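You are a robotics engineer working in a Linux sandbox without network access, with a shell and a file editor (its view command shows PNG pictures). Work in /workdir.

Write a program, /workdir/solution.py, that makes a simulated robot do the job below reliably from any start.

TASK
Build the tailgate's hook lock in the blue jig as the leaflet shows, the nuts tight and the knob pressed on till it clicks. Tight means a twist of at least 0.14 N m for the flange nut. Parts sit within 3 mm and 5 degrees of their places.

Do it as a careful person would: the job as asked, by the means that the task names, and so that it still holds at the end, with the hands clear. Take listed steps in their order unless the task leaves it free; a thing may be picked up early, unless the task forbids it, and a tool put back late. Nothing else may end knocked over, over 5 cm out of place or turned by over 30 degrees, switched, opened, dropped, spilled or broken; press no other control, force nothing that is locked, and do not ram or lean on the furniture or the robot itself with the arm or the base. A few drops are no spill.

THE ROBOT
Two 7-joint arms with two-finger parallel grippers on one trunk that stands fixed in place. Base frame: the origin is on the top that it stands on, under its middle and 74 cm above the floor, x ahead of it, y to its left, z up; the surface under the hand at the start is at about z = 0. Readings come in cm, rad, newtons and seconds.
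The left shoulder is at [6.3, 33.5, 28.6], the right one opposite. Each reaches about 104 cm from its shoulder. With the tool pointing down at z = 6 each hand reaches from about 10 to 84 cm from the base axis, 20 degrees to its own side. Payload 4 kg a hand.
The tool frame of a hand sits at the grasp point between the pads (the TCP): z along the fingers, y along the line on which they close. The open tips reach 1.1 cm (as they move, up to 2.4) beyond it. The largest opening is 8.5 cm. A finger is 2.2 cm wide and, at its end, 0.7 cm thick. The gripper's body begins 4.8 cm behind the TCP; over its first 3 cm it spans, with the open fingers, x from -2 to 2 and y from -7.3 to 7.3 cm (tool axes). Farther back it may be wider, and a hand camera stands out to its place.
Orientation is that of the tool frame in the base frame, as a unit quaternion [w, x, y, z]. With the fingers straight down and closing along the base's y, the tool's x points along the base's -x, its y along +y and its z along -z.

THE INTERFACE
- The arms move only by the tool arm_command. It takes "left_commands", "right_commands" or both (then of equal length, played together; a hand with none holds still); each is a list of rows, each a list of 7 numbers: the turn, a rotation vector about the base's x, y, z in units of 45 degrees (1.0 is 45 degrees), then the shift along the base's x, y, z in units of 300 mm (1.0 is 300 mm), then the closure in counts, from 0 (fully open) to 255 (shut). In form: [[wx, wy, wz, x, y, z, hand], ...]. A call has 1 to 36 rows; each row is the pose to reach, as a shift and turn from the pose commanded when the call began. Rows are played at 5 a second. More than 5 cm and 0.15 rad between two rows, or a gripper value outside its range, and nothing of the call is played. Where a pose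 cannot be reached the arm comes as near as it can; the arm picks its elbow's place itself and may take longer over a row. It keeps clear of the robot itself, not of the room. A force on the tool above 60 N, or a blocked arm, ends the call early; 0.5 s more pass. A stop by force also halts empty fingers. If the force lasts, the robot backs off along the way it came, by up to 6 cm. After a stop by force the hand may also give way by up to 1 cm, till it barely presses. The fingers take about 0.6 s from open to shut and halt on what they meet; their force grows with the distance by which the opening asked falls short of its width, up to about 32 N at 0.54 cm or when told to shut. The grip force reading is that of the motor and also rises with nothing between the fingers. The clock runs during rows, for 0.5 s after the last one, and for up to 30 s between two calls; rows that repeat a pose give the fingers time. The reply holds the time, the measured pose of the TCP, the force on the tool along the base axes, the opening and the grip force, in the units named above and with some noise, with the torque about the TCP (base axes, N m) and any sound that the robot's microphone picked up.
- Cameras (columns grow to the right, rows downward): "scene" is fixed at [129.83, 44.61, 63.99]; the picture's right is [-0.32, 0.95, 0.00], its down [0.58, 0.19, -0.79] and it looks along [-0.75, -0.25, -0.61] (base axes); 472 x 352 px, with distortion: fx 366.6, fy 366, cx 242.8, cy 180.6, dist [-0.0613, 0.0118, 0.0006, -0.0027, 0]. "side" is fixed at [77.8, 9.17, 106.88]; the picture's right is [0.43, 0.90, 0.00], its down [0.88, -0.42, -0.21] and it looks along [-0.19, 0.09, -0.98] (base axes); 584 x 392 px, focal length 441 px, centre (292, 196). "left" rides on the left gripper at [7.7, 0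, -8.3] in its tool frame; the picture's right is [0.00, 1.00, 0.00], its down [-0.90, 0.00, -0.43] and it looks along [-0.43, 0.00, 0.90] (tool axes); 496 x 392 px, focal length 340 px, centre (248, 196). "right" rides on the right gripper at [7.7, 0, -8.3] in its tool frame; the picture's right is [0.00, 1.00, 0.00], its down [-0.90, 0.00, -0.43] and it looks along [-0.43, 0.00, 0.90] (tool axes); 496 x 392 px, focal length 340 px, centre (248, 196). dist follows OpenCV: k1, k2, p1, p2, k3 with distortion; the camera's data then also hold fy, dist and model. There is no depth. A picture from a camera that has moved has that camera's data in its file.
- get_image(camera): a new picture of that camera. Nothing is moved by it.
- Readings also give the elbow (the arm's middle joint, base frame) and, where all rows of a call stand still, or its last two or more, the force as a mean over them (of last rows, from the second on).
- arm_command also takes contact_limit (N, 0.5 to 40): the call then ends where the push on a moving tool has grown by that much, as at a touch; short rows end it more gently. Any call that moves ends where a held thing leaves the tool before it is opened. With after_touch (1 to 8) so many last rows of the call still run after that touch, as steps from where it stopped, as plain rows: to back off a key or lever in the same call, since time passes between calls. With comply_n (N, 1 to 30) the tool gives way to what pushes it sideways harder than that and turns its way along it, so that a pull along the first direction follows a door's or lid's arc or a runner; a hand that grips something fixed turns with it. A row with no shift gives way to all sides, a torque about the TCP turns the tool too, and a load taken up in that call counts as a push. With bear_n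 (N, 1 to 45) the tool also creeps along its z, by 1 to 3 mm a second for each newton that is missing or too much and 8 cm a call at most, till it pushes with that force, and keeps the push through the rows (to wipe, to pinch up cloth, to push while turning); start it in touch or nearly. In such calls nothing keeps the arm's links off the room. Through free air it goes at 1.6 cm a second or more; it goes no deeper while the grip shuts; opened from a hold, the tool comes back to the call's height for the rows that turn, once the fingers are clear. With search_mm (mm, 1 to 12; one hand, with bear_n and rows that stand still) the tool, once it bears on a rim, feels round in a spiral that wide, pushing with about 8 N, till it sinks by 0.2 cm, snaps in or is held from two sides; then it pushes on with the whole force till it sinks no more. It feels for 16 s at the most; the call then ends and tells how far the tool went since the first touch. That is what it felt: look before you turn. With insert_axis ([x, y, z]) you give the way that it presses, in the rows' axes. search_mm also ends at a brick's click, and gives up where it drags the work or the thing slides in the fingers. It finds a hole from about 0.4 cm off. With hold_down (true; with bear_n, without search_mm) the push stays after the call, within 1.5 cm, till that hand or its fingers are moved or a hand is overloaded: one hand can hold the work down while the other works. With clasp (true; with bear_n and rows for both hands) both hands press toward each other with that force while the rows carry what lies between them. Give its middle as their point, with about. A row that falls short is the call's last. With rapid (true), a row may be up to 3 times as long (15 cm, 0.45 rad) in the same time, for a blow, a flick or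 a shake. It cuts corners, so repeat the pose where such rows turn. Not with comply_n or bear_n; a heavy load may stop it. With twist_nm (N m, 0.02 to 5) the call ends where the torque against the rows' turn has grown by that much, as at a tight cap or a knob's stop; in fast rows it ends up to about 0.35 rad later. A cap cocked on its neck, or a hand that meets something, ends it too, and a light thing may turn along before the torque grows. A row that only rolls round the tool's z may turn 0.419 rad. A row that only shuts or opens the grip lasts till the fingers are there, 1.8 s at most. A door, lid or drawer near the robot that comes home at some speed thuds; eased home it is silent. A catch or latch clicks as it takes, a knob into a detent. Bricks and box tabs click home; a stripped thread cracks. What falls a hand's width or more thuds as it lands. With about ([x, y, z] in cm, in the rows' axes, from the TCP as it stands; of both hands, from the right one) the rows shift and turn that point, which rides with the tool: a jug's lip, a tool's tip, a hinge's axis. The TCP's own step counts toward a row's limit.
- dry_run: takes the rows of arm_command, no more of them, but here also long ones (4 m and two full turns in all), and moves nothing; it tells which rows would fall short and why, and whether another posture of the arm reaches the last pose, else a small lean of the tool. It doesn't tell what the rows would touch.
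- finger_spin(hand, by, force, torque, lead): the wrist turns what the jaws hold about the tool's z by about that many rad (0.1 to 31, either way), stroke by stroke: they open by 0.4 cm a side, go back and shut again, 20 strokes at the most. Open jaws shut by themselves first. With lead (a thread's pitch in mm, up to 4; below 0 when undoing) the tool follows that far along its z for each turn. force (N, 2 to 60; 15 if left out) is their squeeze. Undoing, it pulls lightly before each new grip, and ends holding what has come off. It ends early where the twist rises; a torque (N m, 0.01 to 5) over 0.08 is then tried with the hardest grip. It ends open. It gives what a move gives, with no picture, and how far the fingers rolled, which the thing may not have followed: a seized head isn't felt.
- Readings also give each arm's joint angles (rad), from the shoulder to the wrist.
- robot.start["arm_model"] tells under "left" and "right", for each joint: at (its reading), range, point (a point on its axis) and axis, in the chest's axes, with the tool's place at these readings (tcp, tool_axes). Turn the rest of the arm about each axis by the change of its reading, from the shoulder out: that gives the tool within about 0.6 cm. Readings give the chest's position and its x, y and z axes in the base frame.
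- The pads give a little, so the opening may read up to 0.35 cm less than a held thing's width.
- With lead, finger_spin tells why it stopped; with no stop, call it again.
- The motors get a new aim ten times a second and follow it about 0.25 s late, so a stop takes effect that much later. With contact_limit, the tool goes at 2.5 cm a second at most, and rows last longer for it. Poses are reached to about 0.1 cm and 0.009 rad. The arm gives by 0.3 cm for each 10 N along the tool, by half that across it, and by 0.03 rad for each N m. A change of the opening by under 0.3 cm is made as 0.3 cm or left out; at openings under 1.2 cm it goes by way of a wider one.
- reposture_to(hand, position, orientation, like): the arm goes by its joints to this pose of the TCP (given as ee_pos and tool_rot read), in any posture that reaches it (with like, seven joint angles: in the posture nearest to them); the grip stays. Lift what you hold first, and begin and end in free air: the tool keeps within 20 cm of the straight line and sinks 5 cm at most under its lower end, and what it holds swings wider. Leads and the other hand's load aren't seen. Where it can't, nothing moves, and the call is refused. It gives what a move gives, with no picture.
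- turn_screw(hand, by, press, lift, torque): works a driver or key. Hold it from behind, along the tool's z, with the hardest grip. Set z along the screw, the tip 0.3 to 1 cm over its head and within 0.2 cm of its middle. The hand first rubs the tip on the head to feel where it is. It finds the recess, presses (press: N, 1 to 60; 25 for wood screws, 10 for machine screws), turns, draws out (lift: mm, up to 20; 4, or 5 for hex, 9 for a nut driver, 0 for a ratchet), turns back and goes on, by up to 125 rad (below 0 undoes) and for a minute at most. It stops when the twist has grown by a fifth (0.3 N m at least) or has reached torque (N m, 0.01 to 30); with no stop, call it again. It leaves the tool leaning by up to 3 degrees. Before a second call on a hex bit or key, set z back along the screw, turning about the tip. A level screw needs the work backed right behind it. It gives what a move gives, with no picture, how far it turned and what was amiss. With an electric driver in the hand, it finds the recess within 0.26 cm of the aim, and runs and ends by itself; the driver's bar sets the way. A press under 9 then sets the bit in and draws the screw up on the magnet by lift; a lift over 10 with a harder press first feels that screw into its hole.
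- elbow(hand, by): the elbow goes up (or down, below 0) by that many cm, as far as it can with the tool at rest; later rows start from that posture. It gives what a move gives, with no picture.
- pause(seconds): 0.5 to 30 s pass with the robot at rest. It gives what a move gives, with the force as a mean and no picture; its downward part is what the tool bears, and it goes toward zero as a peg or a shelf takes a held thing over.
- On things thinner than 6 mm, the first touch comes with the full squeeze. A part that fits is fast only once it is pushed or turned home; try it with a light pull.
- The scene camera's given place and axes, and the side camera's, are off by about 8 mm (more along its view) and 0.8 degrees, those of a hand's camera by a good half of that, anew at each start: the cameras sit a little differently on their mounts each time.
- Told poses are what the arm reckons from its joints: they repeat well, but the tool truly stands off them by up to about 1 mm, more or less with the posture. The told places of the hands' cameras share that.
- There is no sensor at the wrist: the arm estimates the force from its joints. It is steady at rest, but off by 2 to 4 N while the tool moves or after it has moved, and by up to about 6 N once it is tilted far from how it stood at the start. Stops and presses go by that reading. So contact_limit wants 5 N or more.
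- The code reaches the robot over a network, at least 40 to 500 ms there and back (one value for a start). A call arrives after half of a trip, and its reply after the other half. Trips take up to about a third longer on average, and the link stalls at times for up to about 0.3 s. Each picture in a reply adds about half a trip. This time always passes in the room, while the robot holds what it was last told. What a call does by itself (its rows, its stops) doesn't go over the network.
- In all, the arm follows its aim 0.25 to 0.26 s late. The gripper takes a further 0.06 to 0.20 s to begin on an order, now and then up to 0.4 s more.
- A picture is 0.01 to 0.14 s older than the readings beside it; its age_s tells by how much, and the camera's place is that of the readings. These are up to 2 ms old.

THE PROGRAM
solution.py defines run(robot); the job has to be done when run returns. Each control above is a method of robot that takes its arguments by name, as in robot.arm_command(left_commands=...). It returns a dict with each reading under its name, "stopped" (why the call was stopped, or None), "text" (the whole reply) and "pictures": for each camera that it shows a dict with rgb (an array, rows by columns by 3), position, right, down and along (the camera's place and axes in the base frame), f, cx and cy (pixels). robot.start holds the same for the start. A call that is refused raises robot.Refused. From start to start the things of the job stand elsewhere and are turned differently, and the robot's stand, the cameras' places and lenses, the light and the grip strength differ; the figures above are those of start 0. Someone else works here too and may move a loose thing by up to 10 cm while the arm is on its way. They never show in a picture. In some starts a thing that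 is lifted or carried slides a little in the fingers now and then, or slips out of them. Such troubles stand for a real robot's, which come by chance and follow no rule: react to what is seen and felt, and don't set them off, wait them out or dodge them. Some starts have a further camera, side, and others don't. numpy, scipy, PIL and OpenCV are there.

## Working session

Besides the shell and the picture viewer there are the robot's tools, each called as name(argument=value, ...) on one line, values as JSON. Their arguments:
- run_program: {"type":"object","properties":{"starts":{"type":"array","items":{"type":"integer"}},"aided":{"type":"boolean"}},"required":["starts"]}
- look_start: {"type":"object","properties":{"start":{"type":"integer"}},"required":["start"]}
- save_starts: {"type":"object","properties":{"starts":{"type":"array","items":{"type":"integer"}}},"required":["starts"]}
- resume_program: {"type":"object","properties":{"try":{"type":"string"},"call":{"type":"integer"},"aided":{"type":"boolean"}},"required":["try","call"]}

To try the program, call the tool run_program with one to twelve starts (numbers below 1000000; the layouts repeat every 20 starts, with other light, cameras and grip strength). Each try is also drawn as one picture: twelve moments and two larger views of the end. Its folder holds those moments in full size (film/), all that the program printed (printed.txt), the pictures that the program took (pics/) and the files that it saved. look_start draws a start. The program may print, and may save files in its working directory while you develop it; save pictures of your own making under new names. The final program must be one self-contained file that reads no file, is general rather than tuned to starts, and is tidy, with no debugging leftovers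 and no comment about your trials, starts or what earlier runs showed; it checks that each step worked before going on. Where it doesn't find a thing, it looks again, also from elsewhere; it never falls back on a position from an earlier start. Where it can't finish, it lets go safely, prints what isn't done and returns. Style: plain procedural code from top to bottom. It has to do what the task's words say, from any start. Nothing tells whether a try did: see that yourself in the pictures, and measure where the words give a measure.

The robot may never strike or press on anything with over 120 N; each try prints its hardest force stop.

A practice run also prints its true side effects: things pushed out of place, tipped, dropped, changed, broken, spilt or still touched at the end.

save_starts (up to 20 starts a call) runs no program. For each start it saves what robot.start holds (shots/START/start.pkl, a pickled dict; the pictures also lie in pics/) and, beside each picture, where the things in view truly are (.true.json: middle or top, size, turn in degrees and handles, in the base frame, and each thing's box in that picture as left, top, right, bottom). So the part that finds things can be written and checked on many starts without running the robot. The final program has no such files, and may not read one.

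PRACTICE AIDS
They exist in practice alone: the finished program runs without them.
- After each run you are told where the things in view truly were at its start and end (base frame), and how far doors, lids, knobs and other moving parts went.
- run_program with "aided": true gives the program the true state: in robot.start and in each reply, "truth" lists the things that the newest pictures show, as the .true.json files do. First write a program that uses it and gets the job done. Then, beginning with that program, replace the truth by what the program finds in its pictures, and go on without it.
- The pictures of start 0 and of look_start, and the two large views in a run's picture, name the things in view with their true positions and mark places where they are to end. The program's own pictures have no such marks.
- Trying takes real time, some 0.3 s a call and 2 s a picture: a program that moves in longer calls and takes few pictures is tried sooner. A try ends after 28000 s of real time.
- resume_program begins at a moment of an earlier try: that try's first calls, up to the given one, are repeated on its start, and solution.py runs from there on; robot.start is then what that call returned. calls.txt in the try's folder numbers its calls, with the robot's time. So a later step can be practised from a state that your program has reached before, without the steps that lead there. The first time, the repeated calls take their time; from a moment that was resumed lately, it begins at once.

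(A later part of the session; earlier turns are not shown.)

run_program(starts=[64,43,68,70,71,72,73,74])

```text
start 64: the program ran to its end; ended at 1578 s after 617 calls; force stops 0; side effects: none; picture: runs/031_start64/film.png
truly, at the start (base frame, cm): back plate middle [95.5, 7.2, 2.8], turned 179.0 degrees; lock hook middle [82.8, 19.1, 0.5], turned -11.0 degrees; lock lever middle [83.7, 31.8, 1.4], turned -102.0 degrees; link bar middle [68.5, 0.3, 0.4], turned 12.0 degrees; pivot bush middle [47.3, 26.4, 1.7], turned 135.0 degrees; thrust washer middle [56.2, 31.2, 1.4], turned -177.0 degrees; spacer collar middle [15.0, 34.8, 0.9], turned 32.0 degrees; link pin middle [32.5, 33.0, 3.9], turned 180.0 degrees; pivot bush middle [22.1, 22.0, 1.7], turned 168.0 degrees; thrust washer middle [50.0, 31.5, 1.4], turned 180.0 degrees; spacer collar middle [43.2, 31.7, 0.9], turned -41.0 degrees; link pin middle [27.0, 33.0, 3.9], turned -180.0 degrees; rubber buffer middle [53.1, -0.4, 1.7], turned -53.0 degrees; cover plate middle [22.9, 8.2, 1.2], turned 46.0 degrees; safety pin middle [35.7, 21.2, 0.8], turned -163.0 degrees; flange nut middle [8.6, 12.4, 0.7], turned -146.0 degrees
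truly, at the end (base frame, cm): back plate middle [54.2, 15.9, 3.8], turned 180.0 degrees; lock hook middle [63.0, 16.4, 2.2], turned -180.0 degrees; lock lever middle [47.3, 17.1, 3.1], turned 179.0 degrees; link bar middle [55.0, 18.9, 3.1], turned -179.0 degrees; pivot bush middle [59.3, 15.6, 2.9], turned -81.0 degrees; thrust washer middle [59.3, 15.7, 1.5], turned 164.0 degrees; spacer collar middle [50.8, 15.7, 3.6], turned -102.0 degrees; link pin middle [58.4, 18.9, 3.1], turned -142.0 degrees; pivot bush middle [50.8, 15.7, 3.0], turned -66.0 degrees; thrust washer middle [50.8, 15.7, 1.5], turned 179.0 degrees; spacer collar middle [59.3, 15.6, 3.6], turned -166.0 degrees; link pin middle [51.7, 18.9, 3.1], turned 59.0 degrees; rubber buffer middle [55.0, 13.1, 3.0], turned -72.0 degrees; cover plate middle [53.8, 16.2, 5.8], turned 179.0 degrees; safety pin middle [47.7, 15.8, 4.0], turned 116.0 degrees; flange nut middle [59.2, 15.7, 5.6], turned -168.0 degrees
The lock is built.
19 1578.1 73

start 43: the program ran to its end; ended at 1603 s after 605 calls; force stops 0; side effects: none; picture: runs/031_start43/film.png
truly, at the start (base frame, cm): back plate middle [15.6, -19.7, 2.8], turned -177.0 degrees; lock hook middle [38.2, -31.3, 0.5], turned -178.0 degrees; lock lever middle [24.8, -33.7, 1.4], turned 7.0 degrees; link bar middle [46.4, -0.3, 0.4], turned -118.0 degrees; pivot bush middle [44.1, -8.1, 1.7], turned 83.0 degrees; thrust washer middle [49.5, -32.0, 1.4], turned 0.0 degrees; spacer collar middle [100.2, -28.0, 0.9], turned -137.0 degrees; link pin middle [72.5, -33.0, 3.9], turned 0.0 degrees; pivot bush middle [64.8, -3.1, 1.7], turned 152.0 degrees; thrust washer middle [55.1, -31.2, 1.4], turned 5.0 degrees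; spacer collar middle [65.9, -36.3, 0.9], turned -46.0 degrees; link pin middle [78.0, -33.0, 3.9], turned 0.0 degrees; rubber buffer middle [47.9, -7.8, 1.7], turned -52.0 degrees; cover plate middle [80.6, -9.5, 1.2], turned 95.0 degrees; safety pin middle [87.4, -28.5, 0.8], turned 67.0 degrees; flange nut middle [71.2, -19.0, 0.7], turned -146.0 degrees
truly, at the end (base frame, cm): back plate middle [50.9, -15.8, 3.8], turned 0.0 degrees; lock hook middle [42.1, -16.4, 2.2], turned 0.0 degrees; lock lever middle [57.8, -17.0, 3.1], turned -1.0 degrees; link bar middle [50.1, -18.9, 3.1], turned -180.0 degrees; pivot bush middle [45.9, -15.7, 2.9], turned -9.0 degrees; thrust washer middle [54.3, -15.7, 1.5], turned -136.0 degrees; spacer collar middle [54.3, -15.7, 3.6], turned -33.0 degrees; link pin middle [46.7, -18.9, 3.1], turned 147.0 degrees; pivot bush middle [54.2, -15.7, 3.0], turned -81.0 degrees; thrust washer middle [45.8, -15.7, 1.5], turned -83.0 degrees; spacer collar middle [45.8, -15.7, 3.6], turned 88.0 degrees; link pin middle [53.5, -18.9, 3.1], turned -89.0 degrees; rubber buffer middle [50.1, -13.1, 3.0], turned -6.0 degrees; cover plate middle [51.4, -16.1, 5.8], turned 0.0 degrees; safety pin middle [57.4, -15.7, 4.0], turned 99.0 degrees; flange nut middle [54.3, -15.7, 5.6], turned 13.0 degrees
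The lock is built.
19 1602.9 84

start 68: the program ran to its end; ended at 1876 s after 739 calls; force stops 0; side effects: none; picture: runs/031_start68/film.png
truly, at the start (base frame, cm): back plate middle [81.0, 0.5, 2.8], turned -74.0 degrees; lock hook middle [78.1, 19.4, 0.5], turned 141.0 degrees; lock lever middle [93.3, 25.5, 1.4], turned 158.0 degrees; link bar middle [62.2, 33.8, 0.4], turned 161.0 degrees; pivot bush middle [13.5, 5.3, 1.7], turned -13.0 degrees; thrust washer middle [51.0, 31.5, 1.4], turned 180.0 degrees; spacer collar middle [37.0, 35.9, 0.9], turned 124.0 degrees; link pin middle [27.5, 33.0, 3.9], turned 180.0 degrees; pivot bush middle [29.2, 28.2, 1.7], turned -173.0 degrees; thrust washer middle [44.5, 32.0, 1.4], turned -176.0 degrees; spacer collar middle [18.8, 23.5, 0.9], turned 154.0 degrees; link pin middle [22.0, 33.0, 3.9], turned -180.0 degrees; rubber buffer middle [11.9, 19.3, 1.7], turned -118.0 degrees; cover plate middle [24.3, 12.5, 1.2], turned -173.0 degrees; safety pin middle [20.1, -7.1, 0.8], turned 36.0 degrees; flange nut middle [6.7, 12.7, 0.7], turned -100.0 degrees
truly, at the end (base frame, cm): back plate middle [49.2, 15.9, 3.8], turned 179.0 degrees; lock hook middle [57.9, 16.5, 2.2], turned -180.0 degrees; lock lever middle [42.2, 17.1, 3.1], turned 179.0 degrees; link bar middle [50.0, 18.9, 3.1], turned -179.0 degrees; pivot bush middle [54.2, 15.7, 2.9], turned -178.0 degrees; thrust washer middle [54.2, 15.7, 1.5], turned 59.0 degrees; spacer collar middle [54.2, 15.7, 3.6], turned -81.0 degrees; link pin middle [46.6, 18.9, 3.1], turned -30.0 degrees; pivot bush middle [45.8, 15.8, 3.0], turned -48.0 degrees; thrust washer middle [45.8, 15.8, 1.5], turned 89.0 degrees; spacer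 collar middle [45.7, 15.8, 3.6], turned -109.0 degrees; link pin middle [53.3, 18.9, 3.1], turned 14.0 degrees; rubber buffer middle [50.0, 13.1, 3.0], turned -142.0 degrees; cover plate middle [48.8, 16.2, 5.8], turned 179.0 degrees; safety pin middle [42.7, 15.8, 4.0], turned 118.0 degrees; flange nut middle [50.0, 13.1, 5.6], turned 12.0 degrees
The lock is built.
19 1875.7 174

start 70: the program ran to its end; ended at 1689 s after 683 calls; force stops 0; side effects: none; picture: runs/031_start70/film.png
truly, at the start (base frame, cm): back plate middle [85.3, 7.1, 2.8], turned -105.0 degrees; lock hook middle [76.7, 24.7, 0.5], turned 179.0 degrees; lock lever middle [90.1, 25.6, 1.4], turned 90.0 degrees; link bar middle [60.3, 28.3, 0.4], turned 67.0 degrees; pivot bush middle [30.3, 25.0, 1.7], turned -142.0 degrees; thrust washer middle [51.0, 31.5, 1.4], turned 180.0 degrees; spacer collar middle [24.9, 27.0, 0.9], turned 81.0 degrees; link pin middle [27.5, 33.0, 3.9], turned 180.0 degrees; pivot bush middle [35.3, 36.1, 1.7], turned -142.0 degrees; thrust washer middle [45.0, 31.5, 1.4], turned 180.0 degrees; spacer collar middle [-0.3, 23.5, 0.9], turned 47.0 degrees; rubber buffer middle [39.6, 5.1, 1.7], turned -38.0 degrees; cover plate middle [19.9, 8.1, 1.2], turned -180.0 degrees; safety pin middle [32.8, 19.5, 1.3], turned -100.0 degrees; flange nut middle [25.2, 20.6, 0.7], turned -2.0 degrees; flange nut middle [44.6, 3.6, 0.7], turned -147.0 degrees
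truly, at the end (base frame, cm): back plate middle [49.2, 15.9, 3.8], turned 179.0 degrees; lock hook middle [58.0, 16.4, 2.2], turned 180.0 degrees; lock lever middle [42.3, 17.1, 3.1], turned 179.0 degrees; link bar middle [50.1, 18.9, 3.1], turned -1.0 degrees; pivot bush middle [54.2, 15.6, 2.9], turned 27.0 degrees; thrust washer middle [54.2, 15.7, 1.5], turned 12.0 degrees; spacer collar middle [54.2, 15.7, 3.6], turned -156.0 degrees; link pin middle [53.4, 18.9, 3.1], turned 112.0 degrees; pivot bush middle [45.8, 15.7, 3.0], turned -150.0 degrees; thrust washer middle [45.8, 15.8, 1.5], turned 30.0 degrees; spacer collar middle [45.8, 15.8, 3.6], turned 168.0 degrees; rubber buffer middle [50.0, 13.1, 3.0], turned 33.0 degrees; cover plate middle [48.7, 16.2, 5.8], turned 179.0 degrees; safety pin middle [42.8, 15.8, 4.0], turned 109.0 degrees; flange nut middle [50.0, 13.1, 5.6], turned 71.0 degrees; flange nut middle [54.2, 15.7, 5.6], turned -168.0 degrees
The lock is built.
19 1689.0 111

start 71: the program ran to its end; ended at 1642 s after 612 calls; force stops 0; side effects: none; picture: runs/031_start71/film.png
truly, at the start (base frame, cm): back plate middle [87.8, 4.8, 2.8], turned 29.0 degrees; lock hook middle [73.0, 30.1, 0.5], turned 8.0 degrees; lock lever middle [86.3, 28.4, 1.4], turned 76.0 degrees; link bar middle [62.5, 29.8, 0.4], turned -112.0 degrees; pivot bush middle [44.7, 34.2, 1.7], turned -7.0 degrees; thrust washer middle [56.0, 31.5, 1.4], turned 180.0 degrees; spacer collar middle [38.6, 35.2, 0.9], turned 122.0 degrees; link pin middle [32.5, 33.0, 3.9], turned 180.0 degrees; pivot bush middle [56.7, 6.1, 1.7], turned -60.0 degrees; thrust washer middle [49.7, 31.6, 1.4], turned 179.0 degrees; spacer collar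 middle [15.8, 25.4, 0.9], turned 101.0 degrees; link pin middle [27.0, 33.0, 3.9], turned -180.0 degrees; rubber buffer middle [11.3, 19.4, 1.7], turned 45.0 degrees; cover plate middle [26.3, 10.4, 1.2], turned 10.0 degrees; safety pin middle [5.1, 20.4, 0.8], turned -14.0 degrees; flange nut middle [46.0, 3.3, 0.7], turned -163.0 degrees
truly, at the end (base frame, cm): back plate middle [54.2, 15.9, 3.8], turned 180.0 degrees; lock hook middle [62.9, 16.3, 2.2], turned 180.0 degrees; lock lever middle [47.3, 17.0, 3.1], turned -180.0 degrees; link bar middle [55.0, 18.9, 3.1], turned -1.0 degrees; pivot bush middle [59.1, 15.7, 2.9], turned -103.0 degrees; thrust washer middle [59.1, 15.7, 1.5], turned 47.0 degrees; spacer collar middle [59.1, 15.7, 3.6], turned 92.0 degrees; link pin middle [58.4, 18.8, 3.1], turned 86.0 degrees; pivot bush middle [50.8, 15.7, 3.0], turned 165.0 degrees; thrust washer middle [50.7, 15.7, 1.5], turned 45.0 degrees; spacer collar middle [50.8, 15.7, 3.6], turned -180.0 degrees; link pin middle [51.6, 18.9, 3.1], turned 44.0 degrees; rubber buffer middle [55.0, 13.1, 2.9], turned 29.0 degrees; cover plate middle [53.7, 16.2, 5.8], turned 179.0 degrees; safety pin middle [47.7, 15.7, 4.0], turned 161.0 degrees; flange nut middle [59.2, 15.7, 5.6], turned 12.0 degrees
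The lock is built.
19 1641.8 80

start 72: the program ran to its end; ended at 1446 s after 557 calls; force stops 0; side effects: none; picture: runs/031_start72/film.png
truly, at the start (base frame, cm): back plate middle [14.2, 0.6, 2.8], turned -62.0 degrees; lock hook middle [22.8, -28.0, 0.5], turned 33.0 degrees; lock lever middle [31.6, -7.0, 1.4], turned 60.0 degrees; link bar middle [37.8, -31.1, 0.4], turned 81.0 degrees; pivot bush middle [53.5, -26.1, 1.7], turned -173.0 degrees; thrust washer middle [49.0, -31.5, 1.4], turned 0.0 degrees; spacer collar middle [98.9, -7.8, 0.9], turned -48.0 degrees; link pin middle [72.5, -33.0, 3.9], turned 0.0 degrees; pivot bush middle [76.8, -28.0, 1.7], turned -122.0 degrees; thrust washer middle [54.8, -31.0, 1.4], turned 1.0 degrees; spacer collar middle [79.8, -23.5, 0.9], turned 58.0 degrees; link pin middle [78.0, -33.0, 3.9], turned 0.0 degrees; rubber buffer middle [60.9, -1.3, 1.7], turned 156.0 degrees; cover plate middle [85.5, -8.3, 1.2], turned -118.0 degrees; safety pin middle [65.2, -30.2, 0.8], turned -153.0 degrees; flange nut middle [70.8, -10.3, 0.7], turned 91.0 degrees
truly, at the end (base frame, cm): back plate middle [50.8, -15.8, 3.8], turned 0.0 degrees; lock hook middle [42.0, -16.4, 2.2], turned 1.0 degrees; lock lever middle [57.8, -17.1, 3.1], turned -1.0 degrees; link bar middle [50.0, -18.9, 3.1], turned 0.0 degrees; pivot bush middle [45.8, -15.6, 3.0], turned 72.0 degrees; thrust washer middle [54.2, -15.7, 1.5], turned -75.0 degrees; spacer collar middle [54.2, -15.7, 3.6], turned 22.0 degrees; link pin middle [46.7, -18.9, 3.1], turned 165.0 degrees; pivot bush middle [54.2, -15.7, 3.0], turned -164.0 degrees; thrust washer middle [45.8, -15.7, 1.5], turned -43.0 degrees; spacer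 collar middle [45.8, -15.7, 3.6], turned 133.0 degrees; link pin middle [53.4, -18.9, 3.1], turned -77.0 degrees; rubber buffer middle [50.0, -13.1, 3.0], turned 43.0 degrees; cover plate middle [51.3, -16.2, 5.8], turned -1.0 degrees; safety pin middle [57.4, -15.8, 4.0], turned 78.0 degrees; flange nut middle [54.2, -15.7, 5.6], turned -167.0 degrees
The lock is built.
19 1446.4 64

start 73: the program ran to its end; ended at 1759 s after 620 calls; force stops 0; side effects: none; picture: runs/031_start73/film.png
truly, at the start (base frame, cm): back plate middle [17.5, -3.6, 2.8], turned 46.0 degrees; lock hook middle [13.7, -21.5, 0.5], turned 93.0 degrees; lock lever middle [28.4, -30.3, 1.4], turned -19.0 degrees; link bar middle [38.7, -5.7, 0.4], turned -138.0 degrees; pivot bush middle [42.3, -33.2, 1.7], turned 169.0 degrees; thrust washer middle [49.0, -32.0, 1.4], turned 9.0 degrees; spacer collar middle [89.9, -26.7, 0.9], turned 55.0 degrees; link pin middle [72.5, -33.0, 3.9], turned 0.0 degrees; pivot bush middle [76.2, -2.4, 1.7], turned -25.0 degrees; thrust washer middle [55.3, -31.8, 1.4], turned 2.0 degrees; spacer collar middle [74.4, -6.6, 0.9], turned 73.0 degrees; link pin middle [78.0, -33.0, 3.9], turned 0.0 degrees; rubber buffer middle [53.0, -2.9, 1.7], turned 139.0 degrees; cover plate middle [75.0, -15.0, 1.2], turned 4.0 degrees; safety pin middle [60.9, -33.4, 0.8], turned 37.0 degrees; flange nut middle [75.9, -38.1, 0.7], turned -20.0 degrees
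truly, at the end (base frame, cm): back plate middle [50.8, -15.9, 3.8], turned 0.0 degrees; lock hook middle [42.0, -16.5, 2.2], turned 0.0 degrees; lock lever middle [57.7, -17.1, 3.1], turned 0.0 degrees; link bar middle [49.9, -19.0, 3.1], turned -180.0 degrees; pivot bush middle [45.8, -15.8, 2.9], turned 46.0 degrees; thrust washer middle [54.1, -15.8, 1.5], turned 3.0 degrees; spacer collar middle [54.1, -15.8, 3.6], turned 173.0 degrees; link pin middle [46.6, -19.0, 3.1], turned -31.0 degrees; pivot bush middle [54.1, -15.8, 3.0], turned -13.0 degrees; thrust washer middle [45.8, -15.7, 1.5], turned 180.0 degrees; spacer collar middle [45.8, -15.7, 3.6], turned -163.0 degrees; link pin middle [53.3, -18.9, 3.1], turned -73.0 degrees; rubber buffer middle [50.0, -13.2, 3.0], turned 146.0 degrees; cover plate middle [51.3, -16.2, 5.8], turned 0.0 degrees; safety pin middle [57.3, -15.8, 4.0], turned 106.0 degrees; flange nut middle [54.2, -15.8, 5.6], turned 134.0 degrees
The lock is built.
19 1758.4 123

start 74: the program ran to its end; ended at 1562 s after 635 calls; force stops 0; side effects: none; picture: runs/031_start74/film.png
truly, at the start (base frame, cm): back plate middle [86.4, 9.0, 2.8], turned -159.0 degrees; lock hook middle [77.1, 27.1, 0.5], turned 176.0 degrees; lock lever middle [79.9, 36.2, 1.4], turned -174.0 degrees; link bar middle [68.9, 9.4, 0.4], turned 35.0 degrees; pivot bush middle [15.6, 22.8, 1.7], turned 155.0 degrees; thrust washer middle [51.0, 31.5, 1.4], turned 180.0 degrees; spacer collar middle [10.6, 26.0, 0.9], turned -138.0 degrees; link pin middle [27.5, 33.0, 3.9], turned 180.0 degrees; pivot bush middle [58.1, 28.0, 1.7], turned -152.0 degrees; thrust washer middle [45.4, 31.9, 1.4], turned -175.0 degrees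; spacer collar middle [32.2, 35.9, 0.9], turned -75.0 degrees; rubber buffer middle [65.8, 37.4, 1.7], turned -95.0 degrees; cover plate middle [14.6, -3.5, 1.2], turned -143.0 degrees; safety pin middle [36.9, 30.5, 0.8], turned -51.0 degrees; flange nut middle [24.1, 25.6, 0.7], turned 31.0 degrees; flange nut middle [29.9, 23.3, 0.7], turned 152.0 degrees
truly, at the end (base frame, cm): back plate middle [49.2, 15.9, 3.8], turned 180.0 degrees; lock hook middle [58.0, 16.4, 2.2], turned 180.0 degrees; lock lever middle [42.3, 17.1, 3.1], turned 180.0 degrees; link bar middle [50.0, 18.9, 3.1], turned 0.0 degrees; pivot bush middle [45.8, 15.7, 3.0], turned 163.0 degrees; thrust washer middle [54.2, 15.7, 1.5], turned 135.0 degrees; link pin middle [46.6, 18.9, 3.1], turned 57.0 degrees; pivot bush middle [54.2, 15.7, 3.0], turned 39.0 degrees; thrust washer middle [45.8, 15.8, 1.5], turned 4.0 degrees; spacer collar middle [54.2, 15.7, 3.6], turned -28.0 degrees; rubber buffer middle [50.0, 13.1, 3.0], turned 86.0 degrees; cover plate middle [48.7, 16.1, 5.8], turned 179.0 degrees; safety pin middle [42.7, 15.7, 4.0], turned 178.0 degrees; flange nut middle [50.0, 13.1, 5.6], turned -109.0 degrees; flange nut middle [45.8, 15.7, 5.6], turned -47.0 degrees; flange nut middle [54.2, 15.7, 5.6], turned -167.0 degrees
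The lock is built.
19 1562.2 86
```

```bash
cd /workdir; python sm.py 031; cp -r src src_031; grep -h "settle link bar" runs/031*/log.txt | awk '{print $5}' | tr '\n' ' '
```

```text
031_start43 | The lock is built. / 19 1602.9 84 | plans 23 stuck 6 refused 1 slides 1 | 94[1buffer]seat[0.053, 0.059, -1.613] 349[12collar]!left the tool 349[12collar]SLIP[100, -28, 13] 513[17safety]!left the tool 513[17safety]SLIP[85, -27, 4]
031_start64 | The lock is built. / 19 1578.1 73 | plans 24 stuck 6 refused 1 slides 0 | 253[7hook]!left the tool 253[7hook]SLIP[50, 0, 3] 604[18knob]seat[-0.074, 0.026, -0.264]
031_start68 | The lock is built. / 19 1875.7 174 | plans 26 stuck 9 refused 0 slides 3 | 203[6lever]!left the tool 203[6lever]SLIP[96, 23, 4] 320[9link]!left the tool 320[9link]SLIP[48, 24, 8] 336[9link]closer(54,24)->0.52 342[9link]closer(60,15)->0.47 348[9link]closer(39,16)->0.48 354[9link]closer(32,13)->0.29 412[10link]closer(50,12)->0.37 418[10link]closer(54,24)->0.67 424[10link]closer(48,19)->0.75 443[10link]settle=0.00 469[10link]seat[-0.03, -0.002, -0.989] 726[18knob]seat[-0.092, 0.033, -0.362]
031_start70 | The lock is built. / 19 1689.0 111 | plans 26 stuck 6 refused 1 slides 1 | 113[2bush]!left the tool 113[2bush]SLIP[54, 16, 11] 128[2bush]closer(31,24)->0.39 134[2bush]closer(48,29)->0.63 226[5washer]seat[-0.087, 0.244, -0.5] 296[7hook]!left the tool 296[7hook]SLIP[70, 21, 7] 341[8link]!left the tool 341[8link]SLIP[60, 28, 4] 361[8link]!left the tool 361[8link]SLIP[60, 28, 2]
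031_start71 | The lock is built. / 19 1641.8 80 | plans 23 stuck 4 refused 0 slides 2 | 190[5washer]seat[0.001, -0.004, 0.355] 417[13cover]!left the tool 417[13cover]SLIP[25, 11, 4] 464[14nut]!left the tool 464[14nut]SLIP[47, 4, 5]
031_start72 | The lock is built. / 19 1446.4 64 | plans 21 stuck 7 refused 0 slides 2 | 78[1buffer]still=0.00 84[1buffer]review=0.03 389[13cover]!left the tool 389[13cover]SLIP[87, -7, 4]
031_start73 | The lock is built. / 19 1758.4 123 | plans 23 stuck 5 refused 0 slides 1 | missing ['nut'] 52[]closer(90,-27)->0.48 58[]closer(73,-33)->0.87 217[6lever]!left the tool 217[6lever]SLIP[26, -28, 2] 369[11collar]review=0.00 525[16nut]grip=0.00
031_start74 | The lock is built. / 19 1562.2 86 | plans 24 stuck 6 refused 2 slides 1 | 137[3bush]!left the tool 137[3bush]SLIP[22, 21, 4] 152[3bush]closer(24,21)->0.92 223[5washer]review=0.56 406[12collar]review=0.08 449[13cover]!left the tool 449[13cover]SLIP[26, -5, 6]
0.97 0.972 0.949 0.957 0.965 0.957 0.952 0.973 0.977 0.0 0.983 0.97 0.957 0.964 0.9 0.962 0.961 0.96 0.977 0.979 0.952 0.947 0.936 0.973 0.96 0.965 0.954 
```

View /workdir/runs/031_start68/film.png

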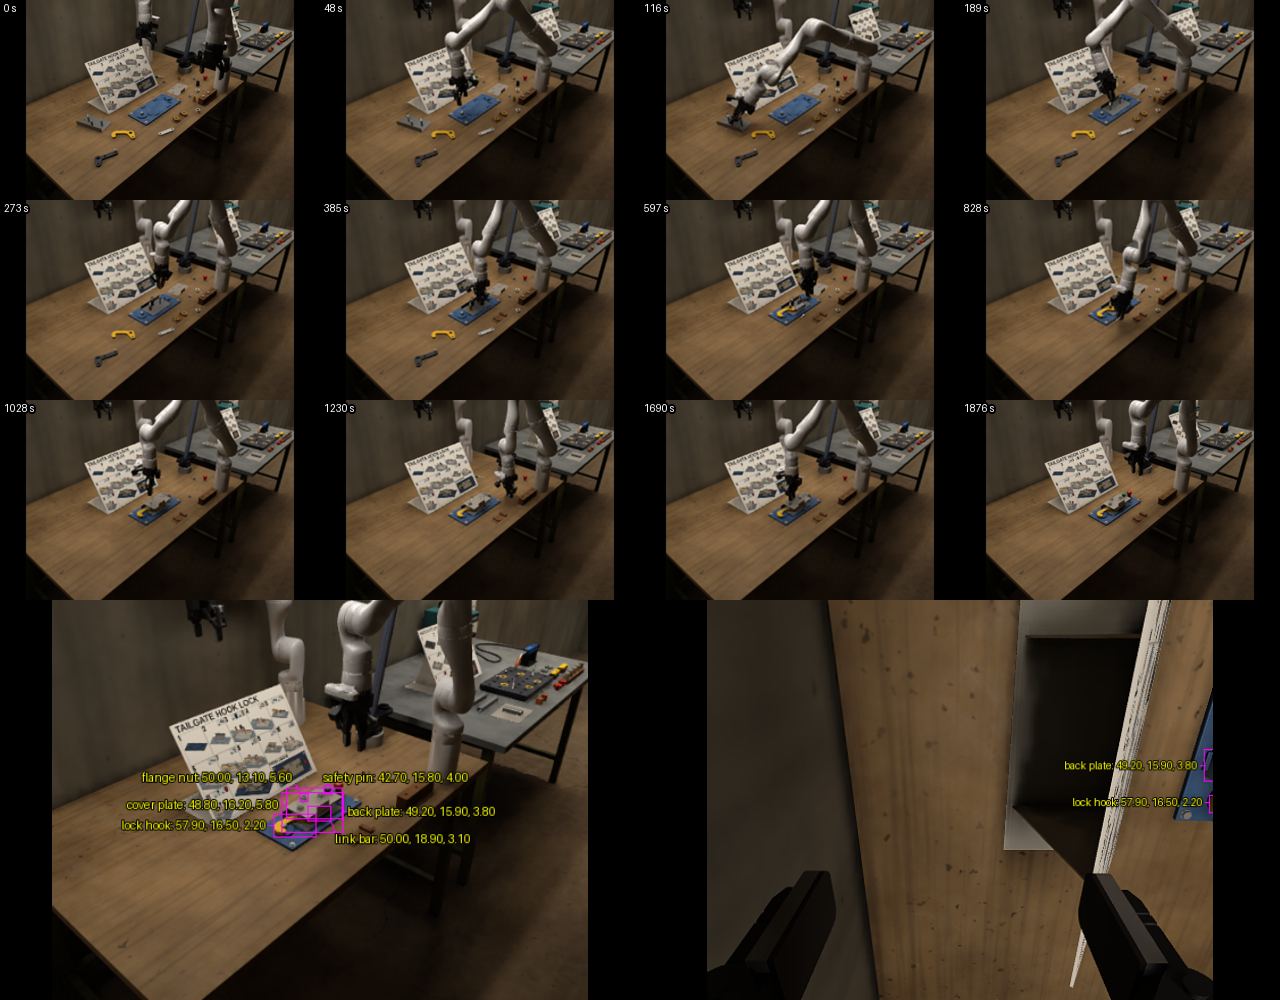

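```bash
cd /workdir; awk '$1>=516 && $1<=545 {p=1} $1>545 && $1+0==$1 {p=0} p' runs/031_start73/log.txt | cut -c1-230 | sed -n 1,70p
```

```text
516 t=1394.6 arm_co 1r d=[-0.038 -0.013  2.929] w=[ 0.     0.003 -0.001] g=172  -> [87.24, -36.36, 7.51] F [0.7, 1.5, 0.7] T [0.0, 0.08, -0.37] op 2.6 0.1  | 
517 t=1405.9 repost   -> [88.37, -34.69, 9.55] F [-0.5, 0.7, 1.1] T [-0.08, -0.14, -0.07] op 2.6 0.1  | 
518 image right
519 t=1407.9 arm_co 3r d=[-4.818 -3.589 -1.004] w=[-0.001  0.004  0.006] g=172  -> [83.45, -38.31, 8.56] F [1.0, 1.2, 0.4] T [-0.21, 0.1, -0.17] op 2.6 0.0  | 
520 image right
   # review nut 0.929 [ 87.768 -36.706  -0.008] True
   # plan nut 8.696 False [ 87.427 -36.515   2.918] -24.0
521 t=1409.9 arm_co 2r d=[ 3.906  1.774 -3.715] w=[-0.001  0.     0.026] g=172  -> [87.37, -36.52, 4.79] F [-0.1, 0.5, -1.3] T [-0.15, -0.16, -0.13] op 2.6 0.1  | 
522 image right
523 t=1412.3 arm_co 5r d=[ 0.017  0.002 -1.904] w=[-0.    -0.001 -0.001] g=172 {'contact_limit': 9} -> [87.46, -36.49, 2.86] F [-0.2, 0.7, 0.7] T [-0.15, -0.16, -0.14] op 2.6 0.0  | 
524 t=1414.0 arm_co 2r d=[0. 0. 0.] w=[0. 0. 0.] g=254  -> [87.46, -36.49, 2.89] F [-0.4, 0.8, 0.9] T [-0.14, -0.19, -0.16] op 1.95 40.4  | 
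525 image right
   # grip nut 0 [0. 0. 0. 0. 0. 0.] 1.95
526 t=1417.4 arm_co 8r d=[0.016 0.012 3.993] w=[-0.001  0.001  0.002] g=254 {'contact_limit': 9.5} -> [87.45, -36.57, 6.97] F [-0.9, 2.3, -1.0] T [-0.37, -0.31, -0.29] op 1.95 40.4  | 
527 image right
   # grip nut 0.835 [ 0.001  0.004  0.013 -0.    -0.     0.   ] 1.95
528 t=1420.3 arm_co 2r d=[-0.007 -0.056  4.913] w=[ 0.002 -0.    -0.001] g=254  -> [87.33, -36.63, 11.81] F [0.6, 1.8, -0.3] T [-0.23, -0.03, -0.14] op 1.95 40.6  | 
529 t=1427.5 repost   -> [53.23, -2.68, 11.81] F [1.1, -0.7, -0.6] T [0.02, 0.18, -0.16] op 1.95 40.9  | 
530 t=1428.7 arm_co 2r d=[-0.042  0.004 -5.983] w=[-0.004  0.001  0.001] g=254  -> [53.11, -2.67, 5.82] F [0.8, 0.8, 1.4] T [-0.11, -0.04, -0.14] op 1.95 41.1  | 
531 image right
   # grip nut 0.949 [ 0.001  0.007  0.    -0.    -0.    -0.   ] 1.95
532 t=1430.3 arm_co 1r d=[ 0.018  0.001 -0.498] w=[ 0.002 -0.     0.   ] g=254  -> [53.13, -2.64, 5.3] F [0.9, 0.4, 1.4] T [-0.1, 0.11, -0.14] op 1.95 40.3  | 
533 t=1433.8 arm_co 13r d=[ 0.016 -0.01  -2.542] w=[ 0.002 -0.     0.   ] g=254 {'contact_limit': 6} -> [53.21, -2.63, 2.89] F [0.7, -0.6, 3.4] T [0.22, 0.05, 0.01] op 1.95 40.8  | 
   # down 0.065 [53.    -3.    -0.028]
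534 t=1435.2 arm_co 2r d=[0. 0. 0.] w=[0. 0. 0.] g=172  -> [53.22, -2.65, 2.77] F [0.5, -0.4, 1.6] T [0.19, 0.04, -0.02] op 2.73 0.1  | 
535 t=1436.5 arm_co 2r d=[0.021 0.007 2.479] w=[-0.003  0.    -0.   ] g=172  -> [53.2, -2.64, 5.29] F [1.0, 0.1, 0.7] T [0.02, 0.14, -0.09] op 2.76 0.2  | 
CHECKPOINT 535 step 16 nut
536 t=1437.9 arm_co 2r d=[0. 0. 0.] w=[0. 0. 0.] g=180  -> [53.19, -2.65, 5.24] F [0.8, -0.2, 0.8] T [0.07, 0.11, -0.07] op 2.45 0.0  | 
537 t=1443.3 repost   -> [54.81, 0.12, 8.71] F [0.5, 0.5, 0.3] T [-0.23, 0.14, 0.01] op 2.45 0.1  | 
538 image right
539 t=1445.3 arm_co 3r d=[-3.529 -6.076  0.038] w=[ 0.    -0.001  0.   ] g=180  -> [51.23, -5.95, 8.74] F [0.2, 0.1, 0.4] T [0.01, 0.06, 0.02] op 2.45 0.0  | 
540 image right
   # review nut 0.878 [53.079 -2.987  0.097] True
   # plan nut 0.061 True [53.08  -2.972  2.79 ] 0.131
541 t=1447.3 arm_co 2r d=[ 1.815  2.982 -4.034] w=[-0.    -0.    -0.012] g=180  -> [53.08, -2.97, 4.69] F [0.8, 0.4, 1.1] T [-0.1, -0.01, 0.0] op 2.45 0.1  | 
542 image right
543 t=1449.6 arm_co 5r d=[ 0.    -0.001 -1.915] w=[ 0.     0.    -0.001] g=180 {'contact_limit': 9} -> [53.11, -2.97, 2.79] F [0.0, 0.0, 1.6] T [-0.03, -0.03, 0.01] op 2.45 0.0  | 
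544 t=1451.3 arm_co 2r d=[0. 0. 0.] w=[0. 0. 0.] g=254  -> [53.09, -2.99, 2.77] F [-0.2, 0.2, 1.7] T [-0.07, -0.06, -0.01] op 1.67 40.8  | 
545 image right
   # grip nut 0.903 [ 0.    -0.     0.    -0.    -0.001  0.   ] 1.67
```

```bash
cd /workdir; cat lg.sh; echo; awk '$1+0==$1 {p=($1>=108 && $1<=150)} p' runs/031_start70/log.txt | grep -v image | cut -c1-200 | grep -E '#|left the' ; echo; awk '$1+0==$1 {p=($1>=425 && $1<=475)} p' runs/031_start68/log.txt | grep -v image | cut -c1-220 | tail -48
```

```text
#!/bin/bash
# lg.sh run from to
awk -v a=${2:-0} -v b=${3:-99999} '{ if ($1 ~ /^[0-9]+$/) n=$1; if (n>=a && n<=b) print }' /workdir/runs/$1/log.txt | grep -v ' image ' | sed -e 's/ w=\[[^]]*\]//; s/ T \[[^]]*\]//; s/ arm_co//; s/ | $//; s/  */ /g; s/contact_limit/cl/; s/ (right hand)//; s/ (left hand)//; s/the force on the tool changed.*/TOUCH/' | cut -c1-${4:-260}

   # grip bush 0.714 [ 0.057  0.009 -0.     0.    -0.    -0.   ] 1.56
   # grip bush 0.722 [ 0.004 -0.014  0.001 -0.    -0.001 -0.   ] 1.56
113 t=232.5 repost   -> [53.91, 16.25, 14.33] F [-1.1, 0.2, -0.7] T [-0.15, -0.07, -0.11] op 0.0 24.1 stopped: the held thing left the tool | 
   # SLIPPED bush [53.937 16.317 11.025]
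   # closer bush 0.843 [31.226 24.45   2.404] [(np.float64(0.39), array([24.593, 30.561,  3.666]), array([1.   , 0.002, 0.   ]))]
   # closer bush 0.777 [48.262 28.793  0.868] [(np.float64(0.63), array([50.181, 28.897,  0.82 ]), array([-0.998, -0.06 ,  0.   ])), (np.float64(0.39), array([24.593, 30.561,  3.666]), array([1.   , 0
   # review bush 0.872 [30.271 24.967 -0.018] True
   # review collar 0.952 [24.937 26.988 -0.045] False
   # review nut 0.887 [25.258 20.566  0.052] False
   # review safety pin 1.012 [35.627 18.919  1.435] False
   # plan bush 1.502 True [30.373 25.064  3.304] 8.0
   # grip bush 0.749 [-0.057 -0.003 -0.    -0.    -0.001 -0.   ] 1.6
   # grip bush 0.774 [ 0.004 -0.012 -0.007 -0.    -0.001 -0.   ] 1.6
   # grip bush 0.849 [ 0.003 -0.002 -0.003 -0.    -0.     0.   ] 1.6
   # lock [ 0.051 -0.007 -0.028  0.     0.    -0.   ]
   # lock [ 0.022  0.007  0.     0.     0.    -0.001]
   # grip bush 0.712 [ 0.005 -0.008  0.002 -0.    -0.     0.   ] 1.6
   # lock [-0.034 -0.006  0.023  0.     0.     0.   ]
   # lock [0.013 0.002 0.    0.    0.    0.   ]

440 t=832.4 arm_co 13r d=[ 0.007 -0.002 -2.543] w=[-0.001  0.     0.   ] g=254 {'contact_limit': 6} -> [58.95, 27.01, 2.87] F [1.7, 0.0, 1.4] T [0.07, 0.3, 0.01] op 1.6 35.7  | 
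   # down 0.047 [62.    27.     0.708]
441 t=833.9 arm_co 2r d=[0. 0. 0.] w=[0. 0. 0.] g=183  -> [58.97, 27.02, 2.76] F [2.2, 0.4, 1.6] T [0.08, 0.46, 0.0] op 2.44 0.1  | 
442 t=835.0 arm_co 2r d=[0.027 0.01  2.579] w=[ 0.    -0.001 -0.   ] g=183  -> [58.95, 27.0, 5.4] F [1.9, 0.2, 0.7] T [0.02, 0.43, -0.14] op 2.44 0.1  | 
   # lock [-0.011 -0.007 -0.014 -0.     0.     0.001]
   # lock [ 0.004 -0.02  -0.     0.    -0.    -0.002]
   # settle link bar 0.0 [ 0. -0.  0.  0. -0. -0.]
444 t=837.1 repost   -> [47.38, 20.32, 15.4] F [1.5, 1.2, 1.5] T [-0.13, 0.37, 0.02] op 2.44 0.0  | 
446 t=839.4 arm_co 5r d=[-1.392 -3.271 -0.022] w=[ 0.159  0.166 -0.526] g=183  -> [45.95, 17.12, 15.37] F [1.8, -0.7, 1.4] T [0.09, 0.35, 0.01] op 2.44 0.1  | 
   # settle link bar 0.983 [-0.004 -0.011  0.     0.     0.    -0.001]
CHECKPOINT 447 step 10 link pin
448 t=842.4 arm_co 1r d=[-0.027  0.049  1.789] w=[ 0.001  0.004 -0.002] g=183  -> [45.92, 17.2, 17.19] F [0.6, -0.3, 0.0] T [0.06, 0.12, 0.02] op 2.44 0.1  | 
449 t=848.6 repost   -> [55.35, 23.55, 17.09] F [-0.9, 1.3, 0.5] T [-0.16, 0.22, -0.11] op 2.44 0.0  | 
450 t=850.1 arm_co 4r d=[-0.03  -0.044 -9.926] w=[ 0.001 -0.     0.007] g=183  -> [55.29, 23.46, 7.27] F [1.0, 2.1, 1.0] T [-0.3, 0.4, -0.24] op 2.44 0.1  | 
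452 t=851.5 arm_co 2r d=[1.329 4.012 2.095] w=[ 0.001 -0.    -0.001] g=183  -> [56.61, 27.54, 9.29] F [0.2, 1.7, 1.1] T [-0.3, 0.28, -0.2] op 2.44 0.0  | 
   # review link pin 0.772 [62.056 27.005  0.805] True
   # plan link pin 5.271 True [58.127 26.956  2.489] 58.172
454 t=853.0 arm_co 2r d=[ 1.496 -0.558 -4.694] w=[-0.    -0.     0.011] g=183  -> [58.13, 26.94, 4.65] F [1.5, 0.3, 2.3] T [-0.12, 0.54, 0.01] op 2.44 0.0  | 
456 t=855.2 arm_co 6r d=[-0.001  0.005 -2.124] w=[-0.     0.001 -0.001] g=183 {'contact_limit': 9} -> [58.14, 26.91, 2.56] F [-0.1, 2.3, 0.7] T [-0.22, 0.23, -0.17] op 2.44 0.1  | 
457 t=856.5 arm_co 2r d=[0. 0. 0.] w=[0. 0. 0.] g=254  -> [58.12, 26.9, 2.54] F [-0.1, 2.3, 0.9] T [-0.22, 0.27, -0.18] op 1.6 35.8  | 
   # grip link pin 0.927 [-0.034 -0.024 -0.    -0.    -0.     0.   ] 1.6
459 t=859.2 arm_co 9r d=[-0.008 -0.03   4.021] w=[ 0.001 -0.001  0.   ] g=254 {'contact_limit': 9.5} -> [58.13, 26.91, 6.57] F [0.3, 1.3, -1.1] T [-0.21, 0.18, -0.2] op 1.6 35.7  | 
   # grip link pin 0.927 [ 0.001 -0.002  0.019 -0.    -0.     0.   ] 1.6
461 t=861.4 arm_co 6r d=[ 0.007  0.007 15.021] w=[-0.     0.002 -0.   ] g=254  -> [58.13, 26.89, 21.63] F [-0.8, 1.1, 0.7] T [-0.06, 0.33, -0.17] op 1.6 35.5  | 
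462 t=868.9 repost   -> [46.14, 17.24, 21.62] F [0.6, 1.3, -0.9] T [0.05, 0.06, -0.08] op 1.6 35.8  | 
463 t=870.4 arm_co 4r d=[-0.044  0.02  -9.377] w=[ 0.002 -0.003 -0.001] g=254  -> [46.06, 17.29, 12.18] F [1.3, 0.6, 1.4] T [0.0, 0.35, 0.05] op 1.55 35.4  | 
   # grip link pin 0.964 [ 0.     0.015  0.    -0.    -0.001  0.   ] 1.55
   # lock [ 0.001  0.029 -0.021 -0.     0.    -0.004]
   # lock [-0.001 -0.001  0.    -0.     0.    -0.   ]
465 t=872.0 arm_co 2r d=[ 0.032  0.035 -4.001] w=[-0.001  0.001 -0.004] g=254  -> [46.08, 17.34, 8.18] F [-1.1, -0.7, -1.2] T [0.23, 0.01, -0.13] op 1.55 36.1  | 
   # grip link pin 0.958 [ 0.001  0.007  0.002 -0.    -0.001  0.   ] 1.55
   # lock [ 0.011  0.     0.012 -0.     0.    -0.   ]
   # lock [-0.     0.001  0.    -0.     0.     0.   ]
467 t=873.5 arm_co 1r d=[ 0.03  -0.01   0.024] w=[-0.001  0.001  0.001] g=254  -> [46.14, 17.27, 8.2] F [0.0, -1.0, -1.4] T [0.27, 0.01, -0.07] op 1.55 35.7  | 
468 t=879.4 arm_co 26r d=[-0.001  0.01  -2.54 ] w=[-0.     0.001  0.001] g=254 {'contact_limit': 6} -> [46.08, 17.3, 5.7] F [0.7, -0.4, -0.1] T [0.21, 0.2, -0.01] op 1.55 36.4  | 
   # grip link pin 0.755 [-0.    -0.003 -0.958 -0.     0.    -0.   ] 1.55
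   # seat [-0.03  -0.002 -0.989  0.001 -0.004 -0.002] [ 0.7 -0.4 -0.1]
470 t=881.0 arm_co 2r d=[0. 0. 0.] w=[0. 0. 0.] g=183  -> [46.19, 17.36, 5.71] F [0.7, -0.2, -0.8] T [0.16, 0.12, -0.01] op 2.44 0.0  | 
471 t=882.1 arm_co 2r d=[0.049 0.04  1.646] w=[ 0.001 -0.002 -0.001] g=183  -> [46.17, 17.38, 7.32] F [0.5, -1.6, -1.8] T [0.47, 0.16, 0.08] op 2.44 0.0  | 
   # lock [ 0.002  0.01   0.004 -0.     0.    -0.001]
   # lock [-0.001 -0.001  0.    -0.     0.    -0.001]
   # settle link pin 0.781 [-0.036 -0.007 -0.     0.    -0.     0.   ]
   # lock [ 0.005  0.004  0.004 -0.     0.     0.   ]
   # lock [ 0. -0.  0. -0.  0. -0.]
   # settle link bar 0.97 [ 0.004 -0.041 -0.    -0.    -0.     0.003]
CHECKPOINT 473 step 11 collar
474 t=884.6 arm_co 2r d=[0. 0. 0.] w=[0. 0. 0.] g=156  -> [46.17, 17.39, 7.31] F [0.5, -1.7, -1.5] T [0.47, 0.16, 0.08] op 3.23 0.1  | 
475 t=885.5 arm_co 1r d=[-0.01   0.017  2.983] w=[-0.  0.  0.] g=156  -> [46.15, 17.33, 10.35] F [1.6, 0.2, -1.2] T [0.17, 0.22, -0.03] op 3.23 0.0  | 
```

```bash
cd /workdir; python lv.py 031_start73 522 525 527 531; ./lg.sh 031_start70 150 215 200 | grep -E '#|CHECK' | grep -v '# lock' | head -50
```

```text
 # grip bush 0.712 [ 0.005 -0.008 0.002 -0. -0. 0. ] 1.6
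 # grip bush 0.78 [ 0.002 0.01 -0.011 0. -0.001 0. ] 1.6
 # seat [0.068 0.027 0.117 0.006 0.001 0. ] [-1.6 -0.2 4.2]
 # settle bush 0.949 [-0.051 -0.045 0. -0. -0. 0. ]
CHECKPOINT 157 step 3 bush
 # review washer stand 0.91 [48.067 31.485 -0.048] False
 # review washer 0.893 [45.069 31.482 1.143] False
 # review washer 0.928 [51.104 31.482 1.148] False
 # review bush 0.928 [49.963 28.87 0.759] True
 # plan bush 8.211 True [47.163 28.689 3.085] -18.0
 # grip bush 0.857 [ 0.078 -0.016 -0.001 -0. 0.001 0. ] 1.6
 # grip bush 0.887 [-0.001 0.001 -0.006 -0. 0. 0. ] 1.6
 # grip bush 0.844 [-0.001 0.021 0.028 0. -0. -0. ] 1.6
 # grip bush 0.9 [-0. 0.002 -0.001 0. -0. -0. ] 1.6
 # grip bush 0.909 [ 0. 0.007 -0.009 0. 0. -0. ] 1.6
 # seat [ 0.001 -0.011 0.007 -0.003 0. -0. ] [ 0. -1.1 -1.1]
 # settle bush 0.979 [ 0. -0.028 0. 0. 0. 0. ]
CHECKPOINT 183 step 4 washer
 # review washer stand 0.9 [48.024 31.515 -0.01 ] False
 # review washer 0.914 [45.03 31.534 1.233] False
 # review washer 0.897 [51.026 31.533 1.226] True
 # plan washer 0.204 True [51.026 31.533 3.453] 0.0
 # grip washer 0.91 [ 0.019 -0.008 -0.001 -0. 0.001 -0. ] 3.0
 # grip washer 0.895 [ 0.006 -0.002 0.006 -0. 0.001 0. ] 3.0
 # grip washer 0.88 [ 0.004 0.008 -0.065 0. 0. -0. ] 3.0
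 # grip washer 0.888 [0.002 0.004 0. 0. 0. 0. ] 3.0
 # grip washer 0.835 [ 0.002 -0.012 0.012 -0. -0. -0. ] 3.0
 # seat [ 0.006 0.014 -0.079 0. -0. -0.003] [-0.4 -1. -0.3]
 # settle washer 0.981 [-0.002 -0.007 0. 0. -0. -0.001]
CHECKPOINT 207 step 5 washer
 # review washer stand 0.945 [48.027 31.514 -0.027] False
 # review washer 0.888 [45.029 31.526 1.205] True
 # plan washer 0.231 True [45.029 31.526 3.433] 0.0
```

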